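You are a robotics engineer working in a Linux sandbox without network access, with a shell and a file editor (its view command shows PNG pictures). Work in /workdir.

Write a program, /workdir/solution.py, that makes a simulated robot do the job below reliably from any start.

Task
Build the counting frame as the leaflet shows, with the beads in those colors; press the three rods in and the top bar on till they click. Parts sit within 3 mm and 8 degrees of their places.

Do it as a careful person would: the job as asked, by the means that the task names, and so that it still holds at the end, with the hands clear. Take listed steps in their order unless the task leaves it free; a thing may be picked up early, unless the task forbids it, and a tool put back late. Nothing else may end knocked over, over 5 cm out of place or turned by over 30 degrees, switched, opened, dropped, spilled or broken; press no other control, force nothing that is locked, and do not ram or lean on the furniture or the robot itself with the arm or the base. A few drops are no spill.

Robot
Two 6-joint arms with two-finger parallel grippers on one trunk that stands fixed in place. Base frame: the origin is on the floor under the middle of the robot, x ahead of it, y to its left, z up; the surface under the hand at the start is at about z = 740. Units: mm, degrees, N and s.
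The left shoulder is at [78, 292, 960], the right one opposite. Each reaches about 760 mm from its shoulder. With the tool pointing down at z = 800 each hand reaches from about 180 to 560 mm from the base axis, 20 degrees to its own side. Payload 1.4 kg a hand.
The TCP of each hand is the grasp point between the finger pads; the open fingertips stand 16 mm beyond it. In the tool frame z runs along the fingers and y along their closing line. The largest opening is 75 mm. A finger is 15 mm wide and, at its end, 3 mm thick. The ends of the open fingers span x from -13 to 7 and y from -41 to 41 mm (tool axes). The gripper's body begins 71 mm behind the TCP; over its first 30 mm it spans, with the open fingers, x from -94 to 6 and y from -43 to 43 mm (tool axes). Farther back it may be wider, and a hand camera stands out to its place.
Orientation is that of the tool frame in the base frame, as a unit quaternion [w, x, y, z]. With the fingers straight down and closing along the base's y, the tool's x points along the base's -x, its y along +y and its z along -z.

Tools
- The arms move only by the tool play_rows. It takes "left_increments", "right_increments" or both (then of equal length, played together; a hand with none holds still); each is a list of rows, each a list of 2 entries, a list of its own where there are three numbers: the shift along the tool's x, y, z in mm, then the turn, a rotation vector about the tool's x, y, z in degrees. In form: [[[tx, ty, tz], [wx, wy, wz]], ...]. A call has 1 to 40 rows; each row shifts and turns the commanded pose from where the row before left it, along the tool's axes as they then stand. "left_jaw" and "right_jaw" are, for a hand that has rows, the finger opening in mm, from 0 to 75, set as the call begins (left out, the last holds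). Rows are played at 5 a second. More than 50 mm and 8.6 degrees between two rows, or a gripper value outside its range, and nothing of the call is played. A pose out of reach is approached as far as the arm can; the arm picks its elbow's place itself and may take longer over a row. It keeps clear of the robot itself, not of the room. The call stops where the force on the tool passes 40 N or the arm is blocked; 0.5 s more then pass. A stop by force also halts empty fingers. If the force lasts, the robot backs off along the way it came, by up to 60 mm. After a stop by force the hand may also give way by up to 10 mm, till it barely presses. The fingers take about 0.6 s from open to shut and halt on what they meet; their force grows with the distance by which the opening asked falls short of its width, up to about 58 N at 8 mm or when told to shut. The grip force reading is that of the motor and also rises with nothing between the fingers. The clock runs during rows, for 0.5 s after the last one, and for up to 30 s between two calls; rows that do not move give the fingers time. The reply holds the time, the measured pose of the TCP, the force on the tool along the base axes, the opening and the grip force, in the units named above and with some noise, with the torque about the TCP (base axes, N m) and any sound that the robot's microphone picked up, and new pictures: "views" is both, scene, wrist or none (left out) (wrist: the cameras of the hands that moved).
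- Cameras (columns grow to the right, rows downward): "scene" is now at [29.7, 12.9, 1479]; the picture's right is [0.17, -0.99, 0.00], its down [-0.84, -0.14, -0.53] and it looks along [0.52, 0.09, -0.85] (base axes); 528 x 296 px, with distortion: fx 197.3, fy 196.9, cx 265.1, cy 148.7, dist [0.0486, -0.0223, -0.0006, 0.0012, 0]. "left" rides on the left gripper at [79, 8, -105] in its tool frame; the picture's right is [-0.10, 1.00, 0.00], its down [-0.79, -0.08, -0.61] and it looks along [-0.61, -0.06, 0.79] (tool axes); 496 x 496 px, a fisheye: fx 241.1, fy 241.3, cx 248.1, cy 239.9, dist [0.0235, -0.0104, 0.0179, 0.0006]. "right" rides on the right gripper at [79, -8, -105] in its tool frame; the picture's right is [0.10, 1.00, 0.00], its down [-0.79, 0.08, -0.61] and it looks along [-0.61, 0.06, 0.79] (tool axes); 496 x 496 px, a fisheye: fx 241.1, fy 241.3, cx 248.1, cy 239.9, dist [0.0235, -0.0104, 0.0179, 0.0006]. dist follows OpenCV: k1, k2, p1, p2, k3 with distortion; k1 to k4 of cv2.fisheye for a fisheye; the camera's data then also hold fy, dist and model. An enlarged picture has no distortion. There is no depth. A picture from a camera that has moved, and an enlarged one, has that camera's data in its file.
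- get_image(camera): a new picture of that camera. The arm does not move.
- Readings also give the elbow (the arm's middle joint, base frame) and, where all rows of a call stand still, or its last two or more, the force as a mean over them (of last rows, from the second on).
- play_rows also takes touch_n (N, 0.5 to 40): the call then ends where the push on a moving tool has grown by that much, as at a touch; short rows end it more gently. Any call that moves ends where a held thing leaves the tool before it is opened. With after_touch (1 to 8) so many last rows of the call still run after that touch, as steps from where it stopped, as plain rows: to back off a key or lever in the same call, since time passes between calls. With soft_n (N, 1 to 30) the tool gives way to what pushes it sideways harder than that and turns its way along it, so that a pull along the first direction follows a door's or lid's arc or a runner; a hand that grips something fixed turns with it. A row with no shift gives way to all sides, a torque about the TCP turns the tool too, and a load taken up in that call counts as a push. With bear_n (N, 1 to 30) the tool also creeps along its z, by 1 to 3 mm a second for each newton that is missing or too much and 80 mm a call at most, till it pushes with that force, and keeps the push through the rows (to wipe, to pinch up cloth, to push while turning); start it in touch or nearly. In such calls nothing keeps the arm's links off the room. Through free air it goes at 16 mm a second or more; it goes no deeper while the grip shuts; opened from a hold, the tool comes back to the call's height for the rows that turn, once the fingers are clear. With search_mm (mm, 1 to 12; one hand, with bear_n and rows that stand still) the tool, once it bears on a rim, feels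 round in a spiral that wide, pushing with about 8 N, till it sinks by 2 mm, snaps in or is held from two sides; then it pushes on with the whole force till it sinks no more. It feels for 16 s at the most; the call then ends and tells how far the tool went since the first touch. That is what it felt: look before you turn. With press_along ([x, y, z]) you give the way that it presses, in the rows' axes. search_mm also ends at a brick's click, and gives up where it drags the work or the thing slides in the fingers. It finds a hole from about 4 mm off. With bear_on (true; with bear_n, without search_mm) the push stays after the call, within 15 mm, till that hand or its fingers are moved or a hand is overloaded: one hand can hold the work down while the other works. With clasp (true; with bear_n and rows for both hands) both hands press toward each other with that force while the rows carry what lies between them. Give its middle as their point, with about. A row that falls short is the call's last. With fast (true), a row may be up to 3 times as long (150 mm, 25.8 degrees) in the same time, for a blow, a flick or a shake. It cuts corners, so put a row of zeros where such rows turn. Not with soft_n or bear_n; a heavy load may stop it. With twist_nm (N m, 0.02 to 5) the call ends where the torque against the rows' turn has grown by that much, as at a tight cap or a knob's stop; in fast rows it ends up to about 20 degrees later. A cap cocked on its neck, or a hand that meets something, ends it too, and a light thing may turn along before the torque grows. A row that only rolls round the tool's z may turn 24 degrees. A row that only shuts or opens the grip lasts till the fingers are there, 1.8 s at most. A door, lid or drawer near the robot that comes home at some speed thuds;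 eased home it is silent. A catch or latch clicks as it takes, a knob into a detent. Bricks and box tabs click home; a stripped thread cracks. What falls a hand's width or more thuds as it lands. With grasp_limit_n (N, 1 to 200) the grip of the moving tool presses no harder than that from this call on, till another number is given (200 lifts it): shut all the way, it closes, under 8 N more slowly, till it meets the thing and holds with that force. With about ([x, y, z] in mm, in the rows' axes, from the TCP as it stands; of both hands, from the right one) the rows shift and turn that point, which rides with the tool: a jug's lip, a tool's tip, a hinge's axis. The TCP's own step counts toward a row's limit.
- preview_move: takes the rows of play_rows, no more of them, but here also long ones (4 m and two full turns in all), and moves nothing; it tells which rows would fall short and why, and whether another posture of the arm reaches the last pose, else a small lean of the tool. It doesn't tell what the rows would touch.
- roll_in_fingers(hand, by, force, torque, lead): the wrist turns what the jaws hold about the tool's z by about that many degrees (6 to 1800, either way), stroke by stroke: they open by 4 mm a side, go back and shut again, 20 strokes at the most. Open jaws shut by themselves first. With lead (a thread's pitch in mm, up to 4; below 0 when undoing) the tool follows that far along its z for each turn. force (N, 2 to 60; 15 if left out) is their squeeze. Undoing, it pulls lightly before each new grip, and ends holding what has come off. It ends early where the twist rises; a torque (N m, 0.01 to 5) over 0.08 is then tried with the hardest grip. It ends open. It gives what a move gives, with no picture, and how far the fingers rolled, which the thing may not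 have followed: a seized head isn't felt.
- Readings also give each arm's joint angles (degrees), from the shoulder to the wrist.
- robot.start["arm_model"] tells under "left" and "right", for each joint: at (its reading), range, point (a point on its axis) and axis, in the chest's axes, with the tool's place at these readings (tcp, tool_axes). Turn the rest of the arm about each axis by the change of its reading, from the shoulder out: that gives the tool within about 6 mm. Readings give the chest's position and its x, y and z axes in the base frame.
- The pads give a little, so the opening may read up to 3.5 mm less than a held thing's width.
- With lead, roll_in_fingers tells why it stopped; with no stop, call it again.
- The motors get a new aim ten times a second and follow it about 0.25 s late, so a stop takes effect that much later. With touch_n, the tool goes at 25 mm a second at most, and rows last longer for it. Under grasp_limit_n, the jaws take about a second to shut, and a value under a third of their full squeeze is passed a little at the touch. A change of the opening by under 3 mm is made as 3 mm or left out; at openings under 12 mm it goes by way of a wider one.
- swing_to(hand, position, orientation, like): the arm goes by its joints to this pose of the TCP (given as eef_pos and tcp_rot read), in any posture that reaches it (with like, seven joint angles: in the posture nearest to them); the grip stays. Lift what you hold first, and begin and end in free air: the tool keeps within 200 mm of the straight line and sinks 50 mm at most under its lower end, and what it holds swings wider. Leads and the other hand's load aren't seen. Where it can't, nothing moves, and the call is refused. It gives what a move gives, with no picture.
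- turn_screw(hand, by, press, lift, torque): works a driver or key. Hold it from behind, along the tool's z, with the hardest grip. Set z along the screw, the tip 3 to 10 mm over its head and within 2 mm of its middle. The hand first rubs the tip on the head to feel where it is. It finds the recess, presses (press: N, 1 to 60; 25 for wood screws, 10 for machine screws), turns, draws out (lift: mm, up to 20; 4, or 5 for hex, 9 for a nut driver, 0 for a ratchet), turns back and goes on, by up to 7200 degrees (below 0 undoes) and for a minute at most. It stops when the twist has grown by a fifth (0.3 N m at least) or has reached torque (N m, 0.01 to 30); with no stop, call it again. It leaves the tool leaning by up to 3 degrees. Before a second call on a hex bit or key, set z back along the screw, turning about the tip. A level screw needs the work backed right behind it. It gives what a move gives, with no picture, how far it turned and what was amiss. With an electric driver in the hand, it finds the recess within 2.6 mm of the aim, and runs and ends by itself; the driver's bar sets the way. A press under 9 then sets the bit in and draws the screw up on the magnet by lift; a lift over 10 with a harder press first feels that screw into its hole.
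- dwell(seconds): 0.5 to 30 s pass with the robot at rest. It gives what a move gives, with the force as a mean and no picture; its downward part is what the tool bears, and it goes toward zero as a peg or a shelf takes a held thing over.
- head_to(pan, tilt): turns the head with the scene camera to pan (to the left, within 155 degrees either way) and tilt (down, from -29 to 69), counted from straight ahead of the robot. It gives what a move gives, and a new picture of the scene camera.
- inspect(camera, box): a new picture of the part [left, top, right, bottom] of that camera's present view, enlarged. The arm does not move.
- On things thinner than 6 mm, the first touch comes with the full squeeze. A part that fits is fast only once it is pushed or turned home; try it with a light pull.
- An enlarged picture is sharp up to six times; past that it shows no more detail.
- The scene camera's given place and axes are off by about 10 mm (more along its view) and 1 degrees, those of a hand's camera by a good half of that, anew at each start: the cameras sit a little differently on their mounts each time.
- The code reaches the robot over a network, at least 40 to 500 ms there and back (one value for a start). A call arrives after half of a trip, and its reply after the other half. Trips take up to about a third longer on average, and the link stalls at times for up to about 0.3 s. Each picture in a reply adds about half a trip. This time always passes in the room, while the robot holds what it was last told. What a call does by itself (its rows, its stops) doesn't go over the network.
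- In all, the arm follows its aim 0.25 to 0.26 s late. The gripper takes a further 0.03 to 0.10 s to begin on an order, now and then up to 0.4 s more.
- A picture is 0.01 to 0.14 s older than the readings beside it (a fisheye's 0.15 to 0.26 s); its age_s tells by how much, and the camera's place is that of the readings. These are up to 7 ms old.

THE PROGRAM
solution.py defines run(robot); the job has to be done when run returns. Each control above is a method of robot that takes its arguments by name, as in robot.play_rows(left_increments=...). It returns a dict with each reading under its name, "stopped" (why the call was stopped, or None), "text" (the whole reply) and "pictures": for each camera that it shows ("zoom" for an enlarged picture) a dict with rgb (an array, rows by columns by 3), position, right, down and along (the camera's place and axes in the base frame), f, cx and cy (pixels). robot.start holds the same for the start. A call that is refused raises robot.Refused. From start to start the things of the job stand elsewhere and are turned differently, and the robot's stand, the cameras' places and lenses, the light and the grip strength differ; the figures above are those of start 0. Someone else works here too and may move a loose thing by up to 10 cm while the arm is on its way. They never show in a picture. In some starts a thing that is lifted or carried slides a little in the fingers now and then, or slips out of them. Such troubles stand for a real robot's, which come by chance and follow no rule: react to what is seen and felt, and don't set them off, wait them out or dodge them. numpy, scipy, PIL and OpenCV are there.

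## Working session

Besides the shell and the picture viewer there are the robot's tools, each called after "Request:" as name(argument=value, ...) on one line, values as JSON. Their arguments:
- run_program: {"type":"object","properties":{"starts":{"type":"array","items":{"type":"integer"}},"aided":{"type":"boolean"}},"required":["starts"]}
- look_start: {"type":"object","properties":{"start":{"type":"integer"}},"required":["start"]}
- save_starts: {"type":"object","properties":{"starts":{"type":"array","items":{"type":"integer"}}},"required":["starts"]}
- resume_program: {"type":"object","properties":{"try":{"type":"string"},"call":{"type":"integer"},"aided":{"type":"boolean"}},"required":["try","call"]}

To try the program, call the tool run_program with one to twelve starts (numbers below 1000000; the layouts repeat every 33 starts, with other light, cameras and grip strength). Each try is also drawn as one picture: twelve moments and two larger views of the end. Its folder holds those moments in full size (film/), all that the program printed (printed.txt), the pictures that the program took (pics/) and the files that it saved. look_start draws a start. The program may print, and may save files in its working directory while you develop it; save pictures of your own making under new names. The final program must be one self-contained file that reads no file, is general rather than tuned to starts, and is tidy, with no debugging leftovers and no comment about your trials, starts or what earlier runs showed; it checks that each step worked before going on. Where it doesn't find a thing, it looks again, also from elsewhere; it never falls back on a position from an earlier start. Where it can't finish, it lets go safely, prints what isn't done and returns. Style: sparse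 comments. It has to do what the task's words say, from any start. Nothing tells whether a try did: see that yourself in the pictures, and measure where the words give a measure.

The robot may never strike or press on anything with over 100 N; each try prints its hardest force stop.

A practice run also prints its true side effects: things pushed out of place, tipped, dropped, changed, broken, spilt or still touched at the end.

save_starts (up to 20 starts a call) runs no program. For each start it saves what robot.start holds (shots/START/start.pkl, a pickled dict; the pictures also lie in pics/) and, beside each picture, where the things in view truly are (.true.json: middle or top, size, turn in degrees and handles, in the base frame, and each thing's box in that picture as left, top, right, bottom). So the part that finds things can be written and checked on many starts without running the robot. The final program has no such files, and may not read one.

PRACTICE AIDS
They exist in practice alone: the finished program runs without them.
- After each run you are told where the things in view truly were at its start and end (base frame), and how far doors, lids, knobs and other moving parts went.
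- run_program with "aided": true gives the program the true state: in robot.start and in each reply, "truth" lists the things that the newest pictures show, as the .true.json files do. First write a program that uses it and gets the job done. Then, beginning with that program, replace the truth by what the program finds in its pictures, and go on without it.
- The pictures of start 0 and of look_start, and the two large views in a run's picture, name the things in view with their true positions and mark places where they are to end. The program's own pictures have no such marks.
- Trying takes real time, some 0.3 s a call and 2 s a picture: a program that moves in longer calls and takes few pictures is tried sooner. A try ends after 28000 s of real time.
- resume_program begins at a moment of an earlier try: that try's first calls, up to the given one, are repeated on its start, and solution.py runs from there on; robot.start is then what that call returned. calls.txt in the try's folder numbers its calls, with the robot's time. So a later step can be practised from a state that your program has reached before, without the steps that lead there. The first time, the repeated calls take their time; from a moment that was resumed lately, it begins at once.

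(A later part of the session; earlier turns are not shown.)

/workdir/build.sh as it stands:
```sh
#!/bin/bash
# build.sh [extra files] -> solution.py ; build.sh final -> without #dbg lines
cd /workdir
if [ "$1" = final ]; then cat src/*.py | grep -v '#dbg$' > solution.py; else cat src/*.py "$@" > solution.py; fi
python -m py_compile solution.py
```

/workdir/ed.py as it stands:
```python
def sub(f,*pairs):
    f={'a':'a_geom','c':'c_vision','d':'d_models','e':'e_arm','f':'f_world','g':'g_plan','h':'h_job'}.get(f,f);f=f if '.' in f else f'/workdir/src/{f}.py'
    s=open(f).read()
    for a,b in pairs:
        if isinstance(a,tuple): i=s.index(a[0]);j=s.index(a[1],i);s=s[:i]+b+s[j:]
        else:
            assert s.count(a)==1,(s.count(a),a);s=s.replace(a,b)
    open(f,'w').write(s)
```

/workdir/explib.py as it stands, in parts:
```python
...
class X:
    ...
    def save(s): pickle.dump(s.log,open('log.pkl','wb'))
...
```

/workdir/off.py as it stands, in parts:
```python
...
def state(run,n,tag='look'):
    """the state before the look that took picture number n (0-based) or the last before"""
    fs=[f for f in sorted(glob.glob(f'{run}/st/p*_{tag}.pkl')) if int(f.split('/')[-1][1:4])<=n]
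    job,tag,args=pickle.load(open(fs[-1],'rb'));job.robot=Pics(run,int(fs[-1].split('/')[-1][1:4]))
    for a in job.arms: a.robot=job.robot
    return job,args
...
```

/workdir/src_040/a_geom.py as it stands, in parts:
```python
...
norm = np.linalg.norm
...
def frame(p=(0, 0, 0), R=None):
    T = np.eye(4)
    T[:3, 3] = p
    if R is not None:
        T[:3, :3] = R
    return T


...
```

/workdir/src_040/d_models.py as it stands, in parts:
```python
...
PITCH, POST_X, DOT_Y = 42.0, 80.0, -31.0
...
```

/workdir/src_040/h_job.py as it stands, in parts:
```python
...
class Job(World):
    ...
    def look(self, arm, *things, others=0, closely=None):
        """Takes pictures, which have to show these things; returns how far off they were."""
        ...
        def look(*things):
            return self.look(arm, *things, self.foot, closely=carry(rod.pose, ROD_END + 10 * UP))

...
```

View /workdir/tmp/m.png

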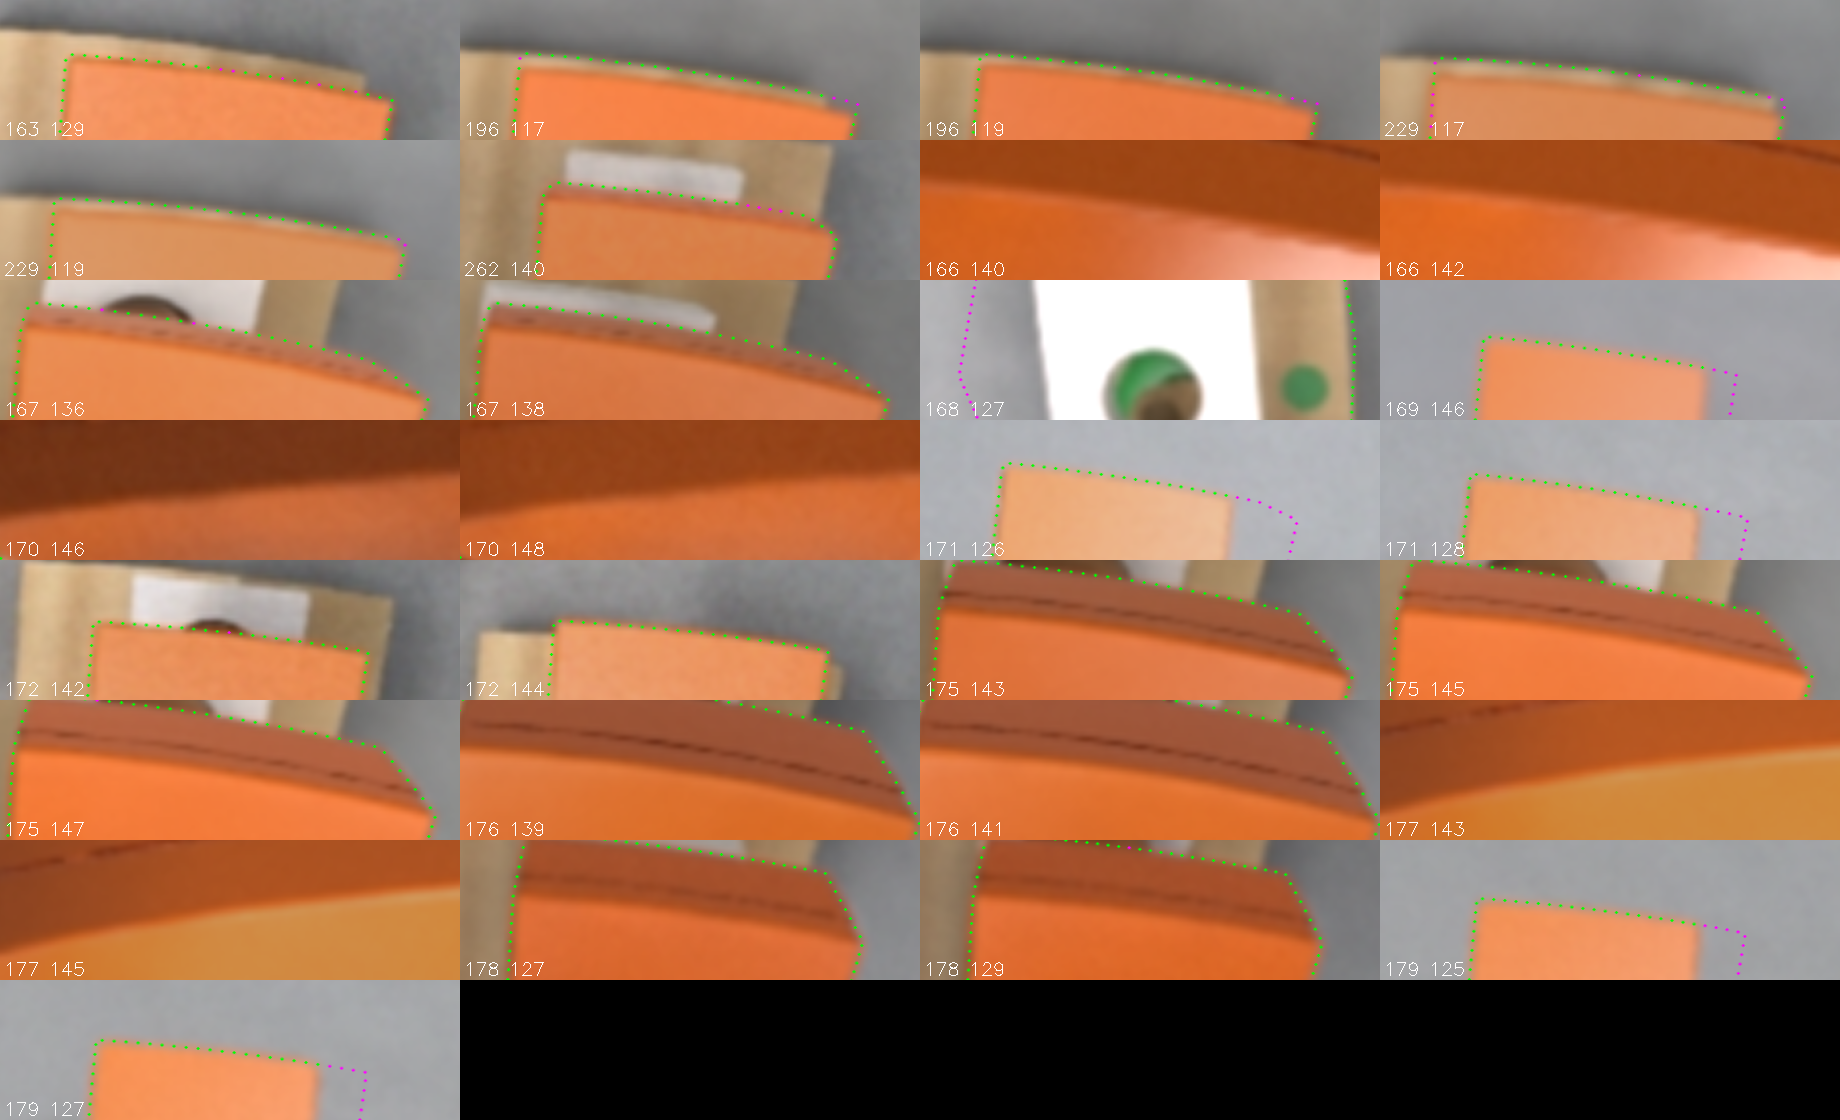

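```bash
cd /workdir && export OMP_NUM_THREADS=1 OPENBLAS_NUM_THREADS=1 && python - <<'E'
from ed import sub
sub('f',('''        starts = [(-PITCH, 0), (PITCH, 0)]
        if thing.holder:
            starts += itertools.product((-24, -14, -7, 0, 7, 14, 24), (-11, 0, 11))
''','''        starts = [(s * x, 0) for x in ((PITCH,) if thing is self.foot else (14, 28, PITCH, 58, 80)) for s in (-1, 1)]
        if thing.holder:
            starts += itertools.product((-20, -7, 0, 7, 20), (-11, 0, 11))
'''))
E
sed -n '/def better_fit/,/return fit/p' src/f_world.py
cat > an77.py <<'E'
# lying beam/bar/rack: belief shifted lengthwise; result: . ok, X rejected, number = accepted that far off
exec(open('off.py').read())
def note(*a): pass
for run in sys.argv[1:]:
  for f in sorted(glob.glob(f'runs/{run}/st/p*_look.pkl')):
    n=int(f.split('/')[-1][1:4])
    job,(args,kw)=state('runs/'+run,n);t=args[1]
    if t.kind not in('bar','beam','rack') or t.holder: continue
    ref=t.pose;o=[]
    for by in range(-100,101,5):
        job,(args,kw)=state('runs/'+run,n);t=args[1];t.base=t.base@frame((by,0,0))
        try: job.look(*args,**kw);e=norm((t.pose-ref)[:3,3]);o.append('.' if e<3 else f'[{by}:{e:.0f}]')
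        except Trouble as e: o.append('X')
    print(run[9:],n,t.kind,''.join(o),flush=True)
E
(python an77.py 036_start163 036_start196;python an73.py beam,bar 036_start163 036_start196) > tmp/o1.txt 2>&1 & (python an77.py 036_start229 036_start262;python an73.py beam,bar 036_start229 036_start262) > tmp/o2.txt 2>&1; wait; cat tmp/o1.txt tmp/o2.txt
```

```text
    def better_fit(self, eye, pics, thing, fit):
        """A long part also fits fairly well where it is not, as one hole off: tries it farther along."""
        if thing.kind not in ("foot", "rack", "beam", "bar") or fit.share > 0.92:
            return None
        starts = [(s * x, 0) for x in ((PITCH,) if thing is self.foot else (14, 28, PITCH, 58, 80)) for s in (-1, 1)]
        if thing.holder:
            starts += itertools.product((-20, -7, 0, 7, 20), (-11, 0, 11))
        poses = [fit.pose @ step((x, 0, 0, 0, pitch, 0)) for x, pitch in starts]
        fits = [Fit(pics, thing.model, T, np.diag([36, 2, 16, 1, 16, 1]), self.screens(eye, pics[0], thing, T))
                for T in poses]
        better = [f for f in fits if f.share > max(fit.share + 0.07, 0.6) and f.count > fit.count]
        return max(better, key=lambda f: f.share * f.count, default=None)

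    def sight(self, eye, pics, thing, least=0.5, restarts=0, slides=2):
        """Fits a thing about where it is believed to be and, if it is there, learns from that."""
        T, J, index = self.relation(eye, pics[0], thing)
        S = J @ self.belief.P[np.ix_(index, index)] @ J.T
        doubt = np.sqrt(np.diag(S))
        lever = 0 if thing.kind in BEADS else np.radians(norm(doubt[3:])) * thing.model.radius / 2
        reach = np.clip(2.5 * np.hypot(doubt[:3].max(), lever), 4, 14)
        cover = 4 * S + np.diag([0.5, 0.5, 0.5, 0.1, 0.1, 0.1])
        screens = self.screens(eye, pics[0], thing, T)
        fit = Fit(pics, thing.model, T, cover, screens, reach)
        for start in np.random.default_rng(0).multivariate_normal(np.zeros(6), cover / 2, restarts):
            if fit.share < 0.7:
                other = Fit(pics, thing.model, T, cover, screens, 0.6 * reach, start)
                fit = other if other.share > max(fit.share + 0.05, 0.6) else fit
        better = slides and self.better_fit(eye, pics, thing, fit)
        if better:
            note("SLIDE", thing.kind, step_of(inv(T) @ better.pose)[::2], f"p{self.robot.n}") #dbg
            thing.slide(step_of(inv(T) @ better.pose))
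            return self.sight(eye, pics, thing, least, restarts, slides - 1)
        if fit.share < least or fit.count < 12:
            return None
        W, r = fit.finding([0.2 + norm(T[:3, 3]) / 1000] * 3 + [1.0 if thing.kind in BEADS else 0.2] * 3)
        if self.belief.surprise(index, W @ J, r) > 40:
            return None
        self.belief.update(index, W @ J, r)
        return fit
163 15 rack XXXX..XX.............[5:3]...................
163 21 rack XXX...X..........................XX...XXX
163 27 rack XXX...X..........................XX...XXX
163 99 beam .........................................
163 107 beam .........................................
163 128 bar XXX.....................................X
196 15 rack XXXX..XX.............[5:3]...................
196 21 rack XXX...X..........................XX...XXX
196 27 rack XXX...X...X......................XX...XXX
196 95 beam .....................[5:5]...................
196 116 bar XXX.....................................X
163 108 beam 81 1.3s        .        .        .        .        .        .        .        .        .        .        .        .
163 129 bar 97 0.1s        .        .  -2,0,-0  -2,0,-0        .        .        .        .        .        .        .        .
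196 96 beam 80 1.2s        .        .        .        .        .        .        .        .        .        .        .        .
196 117 bar 97 0.1s        .        .        .        .        .        .        .        .        .        .        .        .
196 119 bar 98 0.1s        .        .        .        .        .        .        .        .  -0,3,-0        .        .        .
229 15 rack XXXX..X............[-5:3].....................
229 21 rack XXX...X..........................XX...XXX
229 27 rack XXX...XX..........................X...XXX
229 95 beam .........................................
229 116 bar XXX.....................................X
262 15 rack XXXX..XX.................................
262 21 rack XXX...X...........................X...XXX
262 27 rack XXX...X..........................XX...XXX
262 93 beam ...................[-5:5].....................
262 101 beam [-100:100].......................................X
262 110 beam .........................................
262 131 bar XXX.....................................X
262 139 bar XXX....X...........[-5:4]....................X
229 96 beam 85 1.5s        .        .        .        .        .        .        .        .        .        .        .        .
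229 117 bar 98 0.1s        .        .        .        .        .        .        .        .        .  -0,-1,1        .    1,0,0
229 119 bar 98 0.1s        .        .        .        .        .        .        .        .   -0,3,0        .        .        .
262 111 beam 83 1.6s        .        .        .        .        .        .        .        .        .        .        .        .
262 140 bar 98 0.1s        .        .        .        .        .        .        .        .   -0,1,0  -0,-1,1        .        .
```

```bash
cd /workdir && python - <<'E'
from ed import sub
sub('h',('''                note(f"\\n  !! #{len(self.robot.log)} p{self.robot.n} {error} !!") #dbg
                self.trouble = error
''','''                note(f"\\n  !! #{len(self.robot.log)} p{self.robot.n}") #dbg
                print(f"Held up, as {error}.")
                self.trouble = error
'''))
E
./build.sh final && python lint.py solution.py; grep -n 'note(\|dbg\|open(\|pickle\|truth\|print(' solution.py; wc -l solution.py; awk 'length>120' solution.py | wc -l; cp -r src src_041; cp solution.py tmp/final_041.py; md5sum solution.py; diff tmp/final_035.py solution.py
```

```text
unused globals ['run']
unused methods []
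unused attrs []
undefined top c
undefined top colour
undefined top level
undefined top name
undefined top s
2202:                print(f"Held up, as {error}.")
2222:            print(f"Not finished, as {self.trouble}. Still to be fitted:", ", ".join(stage[0] for stage in stages))
2224:            print("The counting frame is built.")
2226:            print(f"The hands are not parked, as {self.trouble}.")
2230 solution.py
0
238bb8a878ff2c2df2ae292d23c3fa35  solution.py
849a850
> IN_HAND, SLID, SWUNG = (2, 0.3, 2, 0.7, 3, 0.7), (6, 1, 6, 0, 10, 0), (20, 0, 25, 0, 30, 0)
911a913,918
>     def slide(self, by):
>         """Shifts it by a step along its own axes: in the plane of the pads if held, else lengthwise."""
>         free = (1, 0, 1, 0, 1, 0) if self.holder else (1, 0, 0, 0, 0, 0)
>         self.base = self.own @ step(by * free) @ inv(self.own) @ self.base
>         self.loosen(IN_HAND if self.holder else SET_DOWN)
> 
999c1006,1019
<     def sight(self, eye, pics, thing, least=0.5, restarts=0):
---
>     def better_fit(self, eye, pics, thing, fit):
>         """A long part also fits fairly well where it is not, as one hole off: tries it farther along."""
>         if thing.kind not in ("foot", "rack", "beam", "bar") or fit.share > 0.92:
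>             return None
>         starts = [(s * x, 0) for x in ((PITCH,) if thing is self.foot else (14, 28, PITCH, 58, 80)) for s in (-1, 1)]
>         if thing.holder:
>             starts += itertools.product((-20, -7, 0, 7, 20), (-11, 0, 11))
>         poses = [fit.pose @ step((x, 0, 0, 0, pitch, 0)) for x, pitch in starts]
>         fits = [Fit(pics, thing.model, T, np.diag([36, 2, 16, 1, 16, 1]), self.screens(eye, pics[0], thing, T))
>                 for T in poses]
>         better = [f for f in fits if f.share > max(fit.share + 0.07, 0.6) and f.count > fit.count]
>         return max(better, key=lambda f: f.share * f.count, default=None)
> 
>     def sight(self, eye, pics, thing, least=0.5, restarts=0, slides=2):
1012a1033,1036
>         better = slides and self.better_fit(eye, pics, thing, fit)
>         if better:
>             thing.slide(step_of(inv(T) @ better.pose))
>             return self.sight(eye, pics, thing, least, restarts, slides - 1)
1616,1617d1639
< IN_HAND = np.array([2, 0.3, 2, 0.7, 3, 0.7])
< SLID, SWUNG = (6, 1, 6, 0, 10, 0), (20, 0, 25, 0, 30, 0)
2179a2202
>                 print(f"Held up, as {error}.")
```

Request:
run_program(starts=[180,181,182,183,184,185,186,187,188,189,190,191])

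```text
start 180: the program ran to its end; ended at 917 s after 477 calls; force stops 0; side effects: none; picture: runs/041_start180/film.png
truly, at the start (base frame, mm): counting frame foot middle [474.0, -75.0, 816.0], turned -103.0 degrees; red bead middle [532.0, 198.0, 748.0], turned -73.0 degrees; red bead middle [238.0, 163.0, 748.0], turned -9.0 degrees; red bead middle [381.0, -318.0, 748.0], turned 22.0 degrees; red bead middle [304.0, 110.0, 748.0], turned 168.0 degrees; blue bead middle [577.0, 93.0, 748.0], turned 178.0 degrees; blue bead middle [622.0, -353.0, 748.0], turned 51.0 degrees; blue bead middle [400.0, 181.0, 748.0], turned 26.0 degrees; blue bead middle [587.0, -181.0, 748.0], turned -113.0 degrees; green bead middle [278.0, -274.0, 748.0], turned -87.0 degrees; green bead middle [244.0, -89.0, 748.0], turned 167.0 degrees; green bead middle [247.0, -169.0, 748.0], turned -53.0 degrees; green bead middle [578.0, -43.0, 748.0], turned -61.0 degrees; yellow bead middle [358.0, -245.0, 748.0], turned 12.0 degrees; yellow bead middle [224.0, 50.0, 748.0], turned -135.0 degrees; yellow bead middle [430.0, 94.0, 748.0], turned -41.0 degrees
truly, at the end (base frame, mm): counting frame foot middle [474.0, -75.0, 816.0], turned -103.0 degrees; red bead middle [483.0, -35.0, 820.0], turned -173.0 degrees; red bead middle [482.0, -34.0, 804.0], turned -16.0 degrees; red bead middle [482.0, -34.0, 772.0], turned 113.0 degrees; red bead middle [483.0, -34.0, 788.0], turned -171.0 degrees; blue bead middle [474.0, -75.0, 820.0], turned -172.0 degrees; blue bead middle [473.0, -75.0, 788.0], turned 117.0 degrees; blue bead middle [473.0, -75.0, 804.0], turned 49.0 degrees; blue bead middle [473.0, -75.0, 772.0], turned -50.0 degrees; green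 bead middle [464.0, -116.0, 804.0], turned -55.0 degrees; green bead middle [465.0, -116.0, 772.0], turned 179.0 degrees; green bead middle [464.0, -116.0, 788.0], turned -39.0 degrees; green bead middle [464.0, -116.0, 820.0], turned -39.0 degrees; yellow bead middle [483.0, -34.0, 860.0], turned 52.0 degrees; yellow bead middle [464.0, -116.0, 860.0], turned -83.0 degrees; yellow bead middle [474.0, -75.0, 860.0], turned -38.0 degrees
Held up, as the blue part is not where it was.
The counting frame is built.

start 181: the program ran to its end; ended at 899 s after 460 calls; force stops 0; side effects: none; picture: runs/041_start181/film.png
truly, at the start (base frame, mm): counting frame foot middle [470.0, -50.0, 816.0], turned -90.0 degrees; red bead middle [583.0, 192.0, 748.0], turned 2.0 degrees; red bead middle [446.0, 148.0, 748.0], turned 157.0 degrees; red bead middle [401.0, -209.0, 748.0], turned -126.0 degrees; red bead middle [567.0, 68.0, 748.0], turned -65.0 degrees; blue bead middle [389.0, 215.0, 748.0], turned 64.0 degrees; blue bead middle [575.0, -135.0, 748.0], turned -66.0 degrees; blue bead middle [240.0, 140.0, 748.0], turned 164.0 degrees; blue bead middle [289.0, 304.0, 748.0], turned -107.0 degrees; green bead middle [478.0, -295.0, 748.0], turned 179.0 degrees; green bead middle [338.0, -182.0, 748.0], turned -101.0 degrees; green bead middle [244.0, -272.0, 748.0], turned 98.0 degrees; green bead middle [579.0, -42.0, 748.0], turned 105.0 degrees; yellow bead middle [239.0, -170.0, 748.0], turned -123.0 degrees; yellow bead middle [250.0, 16.0, 748.0], turned 111.0 degrees; yellow bead middle [323.0, 161.0, 748.0], turned 117.0 degrees
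truly, at the end (base frame, mm): counting frame foot middle [470.0, -50.0, 816.0], turned -90.0 degrees; red bead middle [470.0, -9.0, 804.0], turned -74.0 degrees; red bead middle [470.0, -9.0, 788.0], turned 83.0 degrees; red bead middle [470.0, -9.0, 772.0], turned -30.0 degrees; red bead middle [470.0, -9.0, 820.0], turned -109.0 degrees; blue bead middle [470.0, -50.0, 804.0], turned 100.0 degrees; blue bead middle [470.0, -50.0, 788.0], turned -14.0 degrees; blue bead middle [470.0, -50.0, 772.0], turned 157.0 degrees; blue bead middle [470.0, -50.0, 820.0], turned -170.0 degrees; green bead middle [470.0, -92.0, 788.0], turned -96.0 degrees; green bead middle [470.0, -92.0, 772.0], turned -66.0 degrees; green bead middle [470.0, -93.0, 804.0], turned 110.0 degrees; green bead middle [470.0, -92.0, 820.0], turned 131.0 degrees; yellow bead middle [470.0, -93.0, 860.0], turned -98.0 degrees; yellow bead middle [470.0, -50.0, 860.0], turned 96.0 degrees; yellow bead middle [471.0, -8.0, 860.0], turned 112.0 degrees
The counting frame is built.

start 182: the program ran to its end; ended at 898 s after 466 calls; force stops 0; side effects: none; picture: runs/041_start182/film.png
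truly, at the start (base frame, mm): counting frame foot middle [550.0, -50.0, 816.0], turned 91.0 degrees; red bead middle [407.0, 150.0, 748.0], turned -138.0 degrees; red bead middle [636.0, 223.0, 748.0], turned 174.0 degrees; red bead middle [468.0, -291.0, 748.0], turned -97.0 degrees; red bead middle [376.0, -227.0, 748.0], turned -154.0 degrees; blue bead middle [540.0, 144.0, 748.0], turned -171.0 degrees; blue bead middle [448.0, -220.0, 748.0], turned -19.0 degrees; blue bead middle [474.0, 117.0, 748.0], turned 136.0 degrees; blue bead middle [411.0, 78.0, 748.0], turned -108.0 degrees; green bead middle [551.0, -272.0, 748.0], turned -46.0 degrees; green bead middle [693.0, -278.0, 748.0], turned -54.0 degrees; green bead middle [680.0, -173.0, 748.0], turned 131.0 degrees; green bead middle [555.0, 234.0, 748.0], turned -118.0 degrees; yellow bead middle [658.0, -22.0, 748.0], turned -48.0 degrees; yellow bead middle [343.0, 142.0, 748.0], turned -43.0 degrees; yellow bead middle [665.0, 121.0, 748.0], turned 58.0 degrees
truly, at the end (base frame, mm): counting frame foot middle [550.0, -50.0, 816.0], turned 91.0 degrees; red bead middle [551.0, -92.0, 772.0], turned 169.0 degrees; red bead middle [551.0, -92.0, 820.0], turned 111.0 degrees; red bead middle [551.0, -92.0, 788.0], turned -110.0 degrees; red bead middle [551.0, -92.0, 804.0], turned -82.0 degrees; blue bead middle [549.0, -50.0, 820.0], turned -164.0 degrees; blue bead middle [550.0, -50.0, 772.0], turned -33.0 degrees; blue bead middle [550.0, -50.0, 804.0], turned 105.0 degrees; blue bead middle [550.0, -49.0, 788.0], turned -159.0 degrees; green bead middle [550.0, -8.0, 772.0], turned -39.0 degrees; green bead middle [550.0, -8.0, 788.0], turned -39.0 degrees; green bead middle [549.0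, -8.0, 820.0], turned -172.0 degrees; green bead middle [549.0, -8.0, 804.0], turned -96.0 degrees; yellow bead middle [549.0, -8.0, 860.0], turned -70.0 degrees; yellow bead middle [551.0, -91.0, 860.0], turned -34.0 degrees; yellow bead middle [550.0, -50.0, 860.0], turned 16.0 degrees
The counting frame is built.

start 183: the program ran to its end; ended at 955 s after 458 calls; force stops 0; side effects: none; picture: runs/041_start183/film.png
truly, at the start (base frame, mm): counting frame foot middle [459.0, 15.0, 816.0], turned -93.0 degrees; red bead middle [384.0, 178.0, 748.0], turned 93.0 degrees; red bead middle [454.0, 201.0, 748.0], turned 173.0 degrees; red bead middle [431.0, -160.0, 748.0], turned 18.0 degrees; red bead middle [277.0, 283.0, 748.0], turned 118.0 degrees; blue bead middle [534.0, 179.0, 748.0], turned 109.0 degrees; blue bead middle [344.0, -238.0, 748.0], turned 172.0 degrees; blue bead middle [252.0, -25.0, 748.0], turned 94.0 degrees; blue bead middle [252.0, 380.0, 748.0], turned 3.0 degrees; green bead middle [550.0, -95.0, 748.0], turned 17.0 degrees; green bead middle [555.0, -21.0, 748.0], turned -92.0 degrees; green bead middle [586.0, -213.0, 748.0], turned 157.0 degrees; green bead middle [280.0, 129.0, 748.0], turned -75.0 degrees; yellow bead middle [314.0, -165.0, 748.0], turned 3.0 degrees; yellow bead middle [351.0, 247.0, 748.0], turned -128.0 degrees; yellow bead middle [502.0, 265.0, 748.0], turned -2.0 degrees
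truly, at the end (base frame, mm): counting frame foot middle [459.0, 15.0, 816.0], turned -93.0 degrees; red bead middle [460.0, 57.0, 788.0], turned 7.0 degrees; red bead middle [461.0, 56.0, 772.0], turned 94.0 degrees; red bead middle [460.0, 57.0, 804.0], turned 73.0 degrees; red bead middle [461.0, 56.0, 820.0], turned 119.0 degrees; blue bead middle [458.0, 15.0, 804.0], turned 73.0 degrees; blue bead middle [459.0, 15.0, 772.0], turned -127.0 degrees; blue bead middle [458.0, 15.0, 788.0], turned 106.0 degrees; blue bead middle [458.0, 15.0, 820.0], turned -15.0 degrees; green bead middle [457.0, -27.0, 788.0], turned 61.0 degrees; green bead middle [457.0, -27.0, 820.0], turned -50.0 degrees; green bead middle [457.0, -27.0, 804.0], turned -140.0 degrees; green bead middle [457.0, -27.0, 772.0], turned -48.0 degrees; yellow bead middle [459.0, 14.0, 860.0], turned 6.0 degrees; yellow bead middle [457.0, -27.0, 860.0], turned 157.0 degrees; yellow bead middle [461.0, 56.0, 860.0], turned -60.0 degrees
The counting frame is built.

start 184: the program ran to its end; ended at 880 s after 467 calls; force stops 0; side effects: none; picture: runs/041_start184/film.png
truly, at the start (base frame, mm): counting frame foot middle [456.0, -145.0, 816.0], turned -94.0 degrees; red bead middle [549.0, -227.0, 748.0], turned 16.0 degrees; red bead middle [250.0, 181.0, 748.0], turned -45.0 degrees; red bead middle [600.0, -383.0, 748.0], turned -166.0 degrees; red bead middle [398.0, -2.0, 748.0], turned -128.0 degrees; blue bead middle [314.0, 56.0, 748.0], turned 31.0 degrees; blue bead middle [248.0, -294.0, 748.0], turned 163.0 degrees; blue bead middle [398.0, 127.0, 748.0], turned -75.0 degrees; blue bead middle [509.0, 75.0, 748.0], turned -22.0 degrees;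 green bead middle [323.0, -309.0, 748.0], turned -10.0 degrees; green bead middle [253.0, -370.0, 748.0], turned -79.0 degrees; green bead middle [238.0, -204.0, 748.0], turned -100.0 degrees; green bead middle [249.0, -76.0, 748.0], turned -163.0 degrees; yellow bead middle [411.0, -357.0, 748.0], turned -7.0 degrees; yellow bead middle [619.0, 111.0, 748.0], turned 6.0 degrees; yellow bead middle [573.0, -118.0, 748.0], turned -41.0 degrees
truly, at the end (base frame, mm): counting frame foot middle [455.0, -145.0, 816.0], turned -95.0 degrees; red bead middle [459.0, -103.0, 788.0], turned 73.0 degrees; red bead middle [459.0, -103.0, 804.0], turned -35.0 degrees; red bead middle [458.0, -102.0, 820.0], turned -107.0 degrees; red bead middle [459.0, -103.0, 772.0], turned -77.0 degrees; blue bead middle [455.0, -144.0, 772.0], turned 62.0 degrees; blue bead middle [455.0, -145.0, 820.0], turned -129.0 degrees; blue bead middle [455.0, -145.0, 788.0], turned -45.0 degrees; blue bead middle [456.0, -145.0, 804.0], turned 18.0 degrees; green bead middle [452.0, -186.0, 772.0], turned 79.0 degrees; green bead middle [452.0, -186.0, 804.0], turned 71.0 degrees; green bead middle [452.0, -187.0, 820.0], turned -80.0 degrees; green bead middle [453.0, -187.0, 788.0], turned -155.0 degrees; yellow bead middle [458.0, -103.0, 860.0], turned 43.0 degrees; yellow bead middle [452.0, -187.0, 860.0], turned -43.0 degrees; yellow bead middle [456.0, -144.0, 860.0], turned -48.0 degrees
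The counting frame is built.

start 185: the program ran to its end; ended at 1072 s after 494 calls; force stops 0; side effects: none; picture: runs/041_start185/film.png
truly, at the start (base frame, mm): counting frame foot middle [507.0, -69.0, 816.0], turned -84.0 degrees; red bead middle [655.0, 184.0, 748.0], turned -100.0 degrees; red bead middle [453.0, 120.0, 748.0], turned 125.0 degrees; red bead middle [617.0, -83.0, 748.0], turned -14.0 degrees; red bead middle [468.0, 188.0, 748.0], turned 116.0 degrees; blue bead middle [317.0, 73.0, 748.0], turned 114.0 degrees; blue bead middle [295.0, -197.0, 748.0], turned -12.0 degrees; blue bead middle [324.0, 8.0, 748.0], turned 160.0 degrees; blue bead middle [307.0, -112.0, 748.0], turned 72.0 degrees; green bead middle [515.0, -274.0, 748.0], turned 155.0 degrees; green bead middle [450.0, -216.0, 748.0], turned -92.0 degrees; green bead middle [592.0, 73.0, 748.0], turned -106.0 degrees; green bead middle [301.0, 167.0, 748.0], turned 71.0 degrees; yellow bead middle [449.0, -342.0, 748.0], turned -155.0 degrees; yellow bead middle [609.0, 7.0, 748.0], turned 97.0 degrees; yellow bead middle [399.0, 250.0, 748.0], turned -105.0 degrees
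truly, at the end (base frame, mm): counting frame foot middle [506.0, -69.0, 816.0], turned -84.0 degrees; red bead middle [501.0, -27.0, 804.0], turned -175.0 degrees; red bead middle [501.0, -27.0, 772.0], turned 66.0 degrees; red bead middle [502.0, -27.0, 820.0], turned 0.0 degrees; red bead middle [502.0, -27.0, 788.0], turned 48.0 degrees; blue bead middle [506.0, -69.0, 772.0], turned 136.0 degrees; blue bead middle [506.0, -69.0, 820.0], turned -11.0 degrees; blue bead middle [506.0, -69.0, 788.0], turned -173.0 degrees; blue bead middle [507.0, -69.0, 804.0], turned 112.0 degrees; green bead middle [511.0, -111.0, 820.0], turned 85.0 degrees; green bead middle [510.0, -111.0, 788.0], turned 19.0 degrees; green bead middle [510.0, -111.0, 804.0], turned -135.0 degrees; green bead middle [510.0, -111.0, 772.0], turned 93.0 degrees; yellow bead middle [501.0, -27.0, 860.0], turned -104.0 degrees; yellow bead middle [510.0, -111.0, 860.0], turned 99.0 degrees; yellow bead middle [507.0, -69.0, 860.0], turned -104.0 degrees
Held up, as the green part is not where it was.
The counting frame is built.

start 186: the program ran to its end; ended at 1043 s after 514 calls; force stops 0; side effects: none; picture: runs/041_start186/film.png
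truly, at the start (base frame, mm): counting frame foot middle [561.0, -62.0, 816.0], turned -94.0 degrees; red bead middle [561.0, 157.0, 748.0], turned -58.0 degrees; red bead middle [453.0, 106.0, 748.0], turned 40.0 degrees; red bead middle [350.0, -143.0, 748.0], turned 3.0 degrees; red bead middle [374.0, -204.0, 748.0], turned 75.0 degrees; blue bead middle [402.0, 200.0, 748.0], turned -68.0 degrees; blue bead middle [681.0, -150.0, 748.0], turned -48.0 degrees; blue bead middle [346.0, -11.0, 748.0], turned 155.0 degrees; green bead middle [686.0, -24.0, 748.0], turned 87.0 degrees; green bead middle [688.0, -261.0, 748.0], turned 150.0 degrees; green bead middle [562.0, -242.0, 748.0], turned 106.0 degrees; green bead middle [353.0, 77.0, 748.0], turned -83.0 degrees; yellow bead middle [484.0, -278.0, 748.0], turned -114.0 degrees; yellow bead middle [363.0, 256.0, 748.0], turned -86.0 degrees; yellow bead middle [490.0, 165.0, 748.0], turned 6.0 degrees; middle beam middle [472.0, -131.0, 746.0], turned -87.0 degrees
truly, at the end (base frame, mm): counting frame foot middle [561.0, -62.0, 816.0], turned -95.0 degrees; red bead middle [564.0, -21.0, 820.0], turned -12.0 degrees; red bead middle [564.0, -20.0, 772.0], turned 21.0 degrees; red bead middle [565.0, -21.0, 788.0], turned 64.0 degrees; red bead middle [564.0, -21.0, 804.0], turned 61.0 degrees; blue bead middle [560.0, -62.0, 788.0], turned -141.0 degrees; blue bead middle [561.0, -62.0, 820.0], turned -77.0 degrees; blue bead middle [561.0, -62.0, 804.0], turned 63.0 degrees; blue bead middle [560.0, -62.0, 772.0], turned 105.0 degrees; green bead middle [557.0, -104.0, 804.0], turned 123.0 degrees; green bead middle [557.0, -104.0, 820.0], turned 131.0 degrees; green bead middle [557.0, -104.0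, 788.0], turned -172.0 degrees; green bead middle [557.0, -104.0, 772.0], turned -50.0 degrees; yellow bead middle [564.0, -20.0, 860.0], turned -75.0 degrees; yellow bead middle [557.0, -104.0, 860.0], turned -85.0 degrees; yellow bead middle [561.0, -63.0, 860.0], turned 16.0 degrees
Held up, as the green part is not where it was.
The counting frame is built.

start 187: the program ran to its end; ended at 893 s after 477 calls; force stops 0; side effects: none; picture: runs/041_start187/film.png
truly, at the start (base frame, mm): counting frame foot middle [496.0, -112.0, 816.0], turned -93.0 degrees; red bead middle [553.0, 187.0, 748.0], turned 2.0 degrees; red bead middle [604.0, -142.0, 748.0], turned 15.0 degrees; red bead middle [359.0, -309.0, 748.0], turned 175.0 degrees; red bead middle [359.0, 18.0, 748.0], turned 89.0 degrees; blue bead middle [614.0, 96.0, 748.0], turned -140.0 degrees; blue bead middle [316.0, -249.0, 748.0], turned 174.0 degrees; blue bead middle [367.0, 165.0, 748.0], turned 35.0 degrees; blue bead middle [510.0, 56.0, 748.0], turned 16.0 degrees; green bead middle [470.0, 130.0, 748.0], turned -54.0 degrees; green bead middle [438.0, -348.0, 748.0], turned 100.0 degrees; green bead middle [483.0, -274.0, 748.0], turned 129.0 degrees; green bead middle [591.0, -62.0, 748.0], turned 150.0 degrees; yellow bead middle [644.0, -258.0, 748.0], turned -180.0 degrees; yellow bead middle [333.0, 93.0, 748.0], turned -155.0 degrees; yellow bead middle [302.0, 241.0, 748.0], turned 152.0 degrees
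truly, at the end (base frame, mm): counting frame foot middle [495.0, -112.0, 816.0], turned -93.0 degrees; red bead middle [498.0, -69.0, 820.0], turned 15.0 degrees; red bead middle [498.0, -70.0, 804.0], turned 39.0 degrees; red bead middle [497.0, -70.0, 788.0], turned -93.0 degrees; red bead middle [498.0, -70.0, 772.0], turned 122.0 degrees; blue bead middle [495.0, -112.0, 820.0], turned -140.0 degrees; blue bead middle [496.0, -111.0, 772.0], turned -135.0 degrees; blue bead middle [496.0, -112.0, 788.0], turned 66.0 degrees; blue bead middle [495.0, -112.0, 804.0], turned 99.0 degrees; green bead middle [494.0, -154.0, 804.0], turned -10.0 degrees; green bead middle [493.0, -153.0, 772.0], turned -168.0 degrees; green bead middle [494.0, -154.0, 788.0], turned -136.0 degrees; green bead middle [493.0, -154.0, 820.0], turned 161.0 degrees; yellow bead middle [496.0, -111.0, 860.0], turned -138.0 degrees; yellow bead middle [498.0, -69.0, 860.0], turned -163.0 degrees; yellow bead middle [493.0, -154.0, 860.0], turned 151.0 degrees
The counting frame is built.

start 188: the program ran to its end; ended at 963 s after 477 calls; force stops 0; side effects: none; picture: runs/041_start188/film.png
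truly, at the start (base frame, mm): counting frame foot middle [499.0, -126.0, 816.0], turned -92.0 degrees; red bead middle [339.0, 86.0, 748.0], turned -161.0 degrees; red bead middle [442.0, 62.0, 748.0], turned -46.0 degrees; red bead middle [384.0, -327.0, 748.0], turned -138.0 degrees; red bead middle [308.0, 13.0, 748.0], turned -22.0 degrees; blue bead middle [282.0, 107.0, 748.0], turned -2.0 degrees; blue bead middle [455.0, -345.0, 748.0], turned 139.0 degrees; blue bead middle [582.0, -49.0, 748.0], turned -82.0 degrees; blue bead middle [250.0, -45.0, 748.0], turned -4.0 degrees; green bead middle [252.0, -294.0, 748.0], turned -53.0 degrees; green bead middle [367.0, -396.0, 748.0], turned 162.0 degrees; green bead middle [590.0, -183.0, 748.0], turned 132.0 degrees; green bead middle [247.0, -225.0, 748.0], turned 14.0 degrees; yellow bead middle [587.0, -258.0, 748.0], turned 52.0 degrees; yellow bead middle [568.0, 65.0, 748.0], turned 121.0 degrees; yellow bead middle [273.0, 174.0, 748.0], turned -108.0 degrees
truly, at the end (base frame, mm): counting frame foot middle [499.0, -126.0, 816.0], turned -92.0 degrees; red bead middle [500.0, -84.0, 820.0], turned -156.0 degrees; red bead middle [500.0, -84.0, 804.0], turned -12.0 degrees; red bead middle [500.0, -84.0, 788.0], turned -54.0 degrees; red bead middle [500.0, -84.0, 772.0], turned 13.0 degrees; blue bead middle [498.0, -126.0, 788.0], turned 5.0 degrees; blue bead middle [499.0, -126.0, 772.0], turned -139.0 degrees; blue bead middle [499.0, -127.0, 804.0], turned -67.0 degrees; blue bead middle [499.0, -125.0, 820.0], turned -9.0 degrees; green bead middle [497.0, -168.0, 804.0], turned -137.0 degrees; green bead middle [497.0, -168.0, 772.0], turned -96.0 degrees; green bead middle [497.0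, -168.0, 788.0], turned 177.0 degrees; green bead middle [497.0, -168.0, 820.0], turned -137.0 degrees; yellow bead middle [499.0, -126.0, 860.0], turned 104.0 degrees; yellow bead middle [497.0, -168.0, 860.0], turned 80.0 degrees; yellow bead middle [500.0, -84.0, 860.0], turned -119.0 degrees
The counting frame is built.

start 189: the program ran to its end; ended at 1018 s after 483 calls; force stops 0; side effects: none; picture: runs/041_start189/film.png
truly, at the start (base frame, mm): counting frame foot middle [463.0, 2.0, 816.0], turned -84.0 degrees; red bead middle [580.0, 168.0, 748.0], turned 106.0 degrees; red bead middle [507.0, 289.0, 748.0], turned -120.0 degrees; red bead middle [404.0, -196.0, 748.0], turned 174.0 degrees; red bead middle [462.0, 161.0, 748.0], turned 32.0 degrees; blue bead middle [241.0, 299.0, 748.0], turned 121.0 degrees; blue bead middle [315.0, -172.0, 748.0], turned 146.0 degrees; blue bead middle [303.0, 319.0, 748.0], turned 94.0 degrees; blue bead middle [383.0, 230.0, 748.0], turned -152.0 degrees; green bead middle [251.0, 110.0, 748.0], turned 94.0 degrees; green bead middle [289.0, -103.0, 748.0], turned 38.0 degrees; green bead middle [593.0, -111.0, 748.0], turned -98.0 degrees; green bead middle [367.0, -100.0, 748.0], turned 144.0 degrees; yellow bead middle [610.0, -254.0, 748.0], turned -5.0 degrees; yellow bead middle [249.0, 180.0, 748.0], turned -154.0 degrees; yellow bead middle [402.0, 155.0, 748.0], turned 170.0 degrees
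truly, at the end (base frame, mm): counting frame foot middle [463.0, 2.0, 816.0], turned -85.0 degrees; red bead middle [459.0, 44.0, 804.0], turned 28.0 degrees; red bead middle [459.0, 44.0, 772.0], turned 149.0 degrees; red bead middle [459.0, 44.0, 820.0], turned -124.0 degrees; red bead middle [459.0, 44.0, 788.0], turned -39.0 degrees; blue bead middle [463.0, 3.0, 820.0], turned 45.0 degrees; blue bead middle [463.0, 2.0, 788.0], turned 117.0 degrees; blue bead middle [463.0, 3.0, 804.0], turned 103.0 degrees; blue bead middle [463.0, 2.0, 772.0], turned 150.0 degrees; green bead middle [467.0, -40.0, 788.0], turned 124.0 degrees; green bead middle [466.0, -39.0, 772.0], turned 79.0 degrees; green bead middle [467.0, -39.0, 820.0], turned -57.0 degrees; green bead middle [467.0, -40.0, 804.0], turned -127.0 degrees; yellow bead middle [467.0, -39.0, 860.0], turned 35.0 degrees; yellow bead middle [460.0, 44.0, 860.0], turned -173.0 degrees; yellow bead middle [463.0, 3.0, 860.0], turned -179.0 degrees
Held up, as the green part is not where it was.
The counting frame is built.

start 190: the program ran to its end; ended at 1036 s after 479 calls; force stops 0; side effects: none; picture: runs/041_start190/film.png
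truly, at the start (base frame, mm): counting frame foot middle [521.0, -56.0, 816.0], turned -104.0 degrees; red bead middle [401.0, 94.0, 748.0], turned 104.0 degrees; red bead middle [640.0, 106.0, 748.0], turned 79.0 degrees; red bead middle [350.0, -310.0, 748.0], turned 10.0 degrees; red bead middle [336.0, 299.0, 748.0], turned 94.0 degrees; blue bead middle [349.0, 240.0, 748.0], turned 98.0 degrees; blue bead middle [433.0, -209.0, 748.0], turned 158.0 degrees; blue bead middle [348.0, 153.0, 748.0], turned 103.0 degrees; blue bead middle [501.0, 167.0, 748.0], turned 152.0 degrees; green bead middle [637.0, -113.0, 748.0], turned 61.0 degrees; green bead middle [341.0, -230.0, 748.0], turned 64.0 degrees; green bead middle [303.0, -16.0, 748.0], turned 22.0 degrees; green bead middle [641.0, -15.0, 748.0], turned 125.0 degrees; yellow bead middle [435.0, -274.0, 748.0], turned 18.0 degrees; yellow bead middle [449.0, 239.0, 748.0], turned 22.0 degrees; yellow bead middle [460.0, 93.0, 748.0], turned 112.0 degrees
truly, at the end (base frame, mm): counting frame foot middle [521.0, -56.0, 816.0], turned -104.0 degrees; red bead middle [531.0, -15.0, 772.0], turned 146.0 degrees; red bead middle [531.0, -15.0, 804.0], turned 87.0 degrees; red bead middle [531.0, -15.0, 788.0], turned 3.0 degrees; red bead middle [531.0, -15.0, 820.0], turned 74.0 degrees; blue bead middle [520.0, -56.0, 804.0], turned 108.0 degrees; blue bead middle [521.0, -56.0, 788.0], turned -140.0 degrees; blue bead middle [521.0, -56.0, 772.0], turned 125.0 degrees; blue bead middle [521.0, -56.0, 820.0], turned 152.0 degrees; green bead middle [511.0, -97.0, 804.0], turned 112.0 degrees; green bead middle [510.0, -97.0, 788.0], turned 156.0 degrees; green bead middle [511.0, -96.0, 772.0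], turned 53.0 degrees; green bead middle [511.0, -97.0, 820.0], turned 137.0 degrees; yellow bead middle [530.0, -15.0, 860.0], turned 49.0 degrees; yellow bead middle [510.0, -96.0, 860.0], turned 38.0 degrees; yellow bead middle [521.0, -56.0, 860.0], turned 104.0 degrees
Held up, as the yellow part is not where it was.
The counting frame is built.

start 191: the program ran to its end; ended at 973 s after 490 calls; force stops 0; side effects: none; picture: runs/041_start191/film.png
truly, at the start (base frame, mm): counting frame foot middle [562.0, -22.0, 816.0], turned 165.0 degrees; red bead middle [550.0, 113.0, 748.0], turned -178.0 degrees; red bead middle [581.0, 177.0, 748.0], turned -47.0 degrees; red bead middle [506.0, -263.0, 748.0], turned 13.0 degrees; red bead middle [303.0, -29.0, 748.0], turned 96.0 degrees; blue bead middle [678.0, 290.0, 748.0], turned -77.0 degrees; blue bead middle [436.0, -260.0, 748.0], turned 174.0 degrees; blue bead middle [609.0, 118.0, 748.0], turned 7.0 degrees; blue bead middle [312.0, 268.0, 748.0], turned -142.0 degrees; green bead middle [399.0, -204.0, 748.0], turned -86.0 degrees; green bead middle [291.0, -161.0, 748.0], turned 98.0 degrees; green bead middle [641.0, -239.0, 748.0], turned -124.0 degrees; green bead middle [508.0, -138.0, 748.0], turned -121.0 degrees; yellow bead middle [338.0, -244.0, 748.0], turned -133.0 degrees; yellow bead middle [465.0, 216.0, 748.0], turned 86.0 degrees; yellow bead middle [428.0, 138.0, 748.0], turned 176.0 degrees
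truly, at the end (base frame, mm): counting frame foot middle [562.0, -23.0, 816.0], turned 166.0 degrees; red bead middle [603.0, -34.0, 788.0], turned -140.0 degrees; red bead middle [603.0, -34.0, 820.0], turned -36.0 degrees; red bead middle [603.0, -33.0, 772.0], turned 62.0 degrees; red bead middle [603.0, -33.0, 804.0], turned 112.0 degrees; blue bead middle [563.0, -23.0, 788.0], turned -98.0 degrees; blue bead middle [563.0, -24.0, 820.0], turned 166.0 degrees; blue bead middle [562.0, -23.0, 772.0], turned 6.0 degrees; blue bead middle [563.0, -23.0, 804.0], turned 131.0 degrees; green bead middle [521.0, -13.0, 788.0], turned -43.0 degrees; green bead middle [522.0, -13.0, 772.0], turned 139.0 degrees; green bead middle [521.0, -13.0, 820.0], turned -147.0 degrees; green bead middle [521.0, -13.0, 804.0], turned -90.0 degrees; yellow bead middle [521.0, -13.0, 860.0], turned -94.0 degrees; yellow bead middle [563.0, -24.0, 860.0], turned 77.0 degrees; yellow bead middle [603.0, -34.0, 860.0], turned 170.0 degrees
Held up, as the yellow part is not where it was.
The counting frame is built.
```

```bash
cd /workdir; ls runs/041_start180 runs/041_start180/film; python -c "
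from PIL import Image,ImageDraw
import glob
W=480
M=Image.new('RGB',(W*4,W*3))
for i,r in enumerate(sorted(glob.glob('runs/041_*'))):
    f=sorted(glob.glob(r+'/pics/*.png'),key=lambda f:int(f.split('/')[-1].split('_')[0]))[-1]
    im=Image.open(f).convert('RGB').crop((88,20,408,340)).rotate(180).resize((W,W),Image.LANCZOS);ImageDraw.Draw(im).text((4,4),r[-3:],fill='red');M.paste(im,((i%4)*W,(i//4)*W))
M.save('tmp/m.png')"; md5sum solution.py tmp/final_041.py runs/041_start180/solution.py
```

```text
runs/041_start180:
calls.txt
film
film.png
pics
printed.txt
solution.py

runs/041_start180/film:
00_0s.png
01_34s.png
02_72s.png
03_109s.png
04_157s.png
05_233s.png
06_290s.png
07_406s.png
08_556s.png
09_730s.png
10_814s.png
11_917s.png
238bb8a878ff2c2df2ae292d23c3fa35  solution.py
238bb8a878ff2c2df2ae292d23c3fa35  tmp/final_041.py
238bb8a878ff2c2df2ae292d23c3fa35  runs/041_start180/solution.py
```

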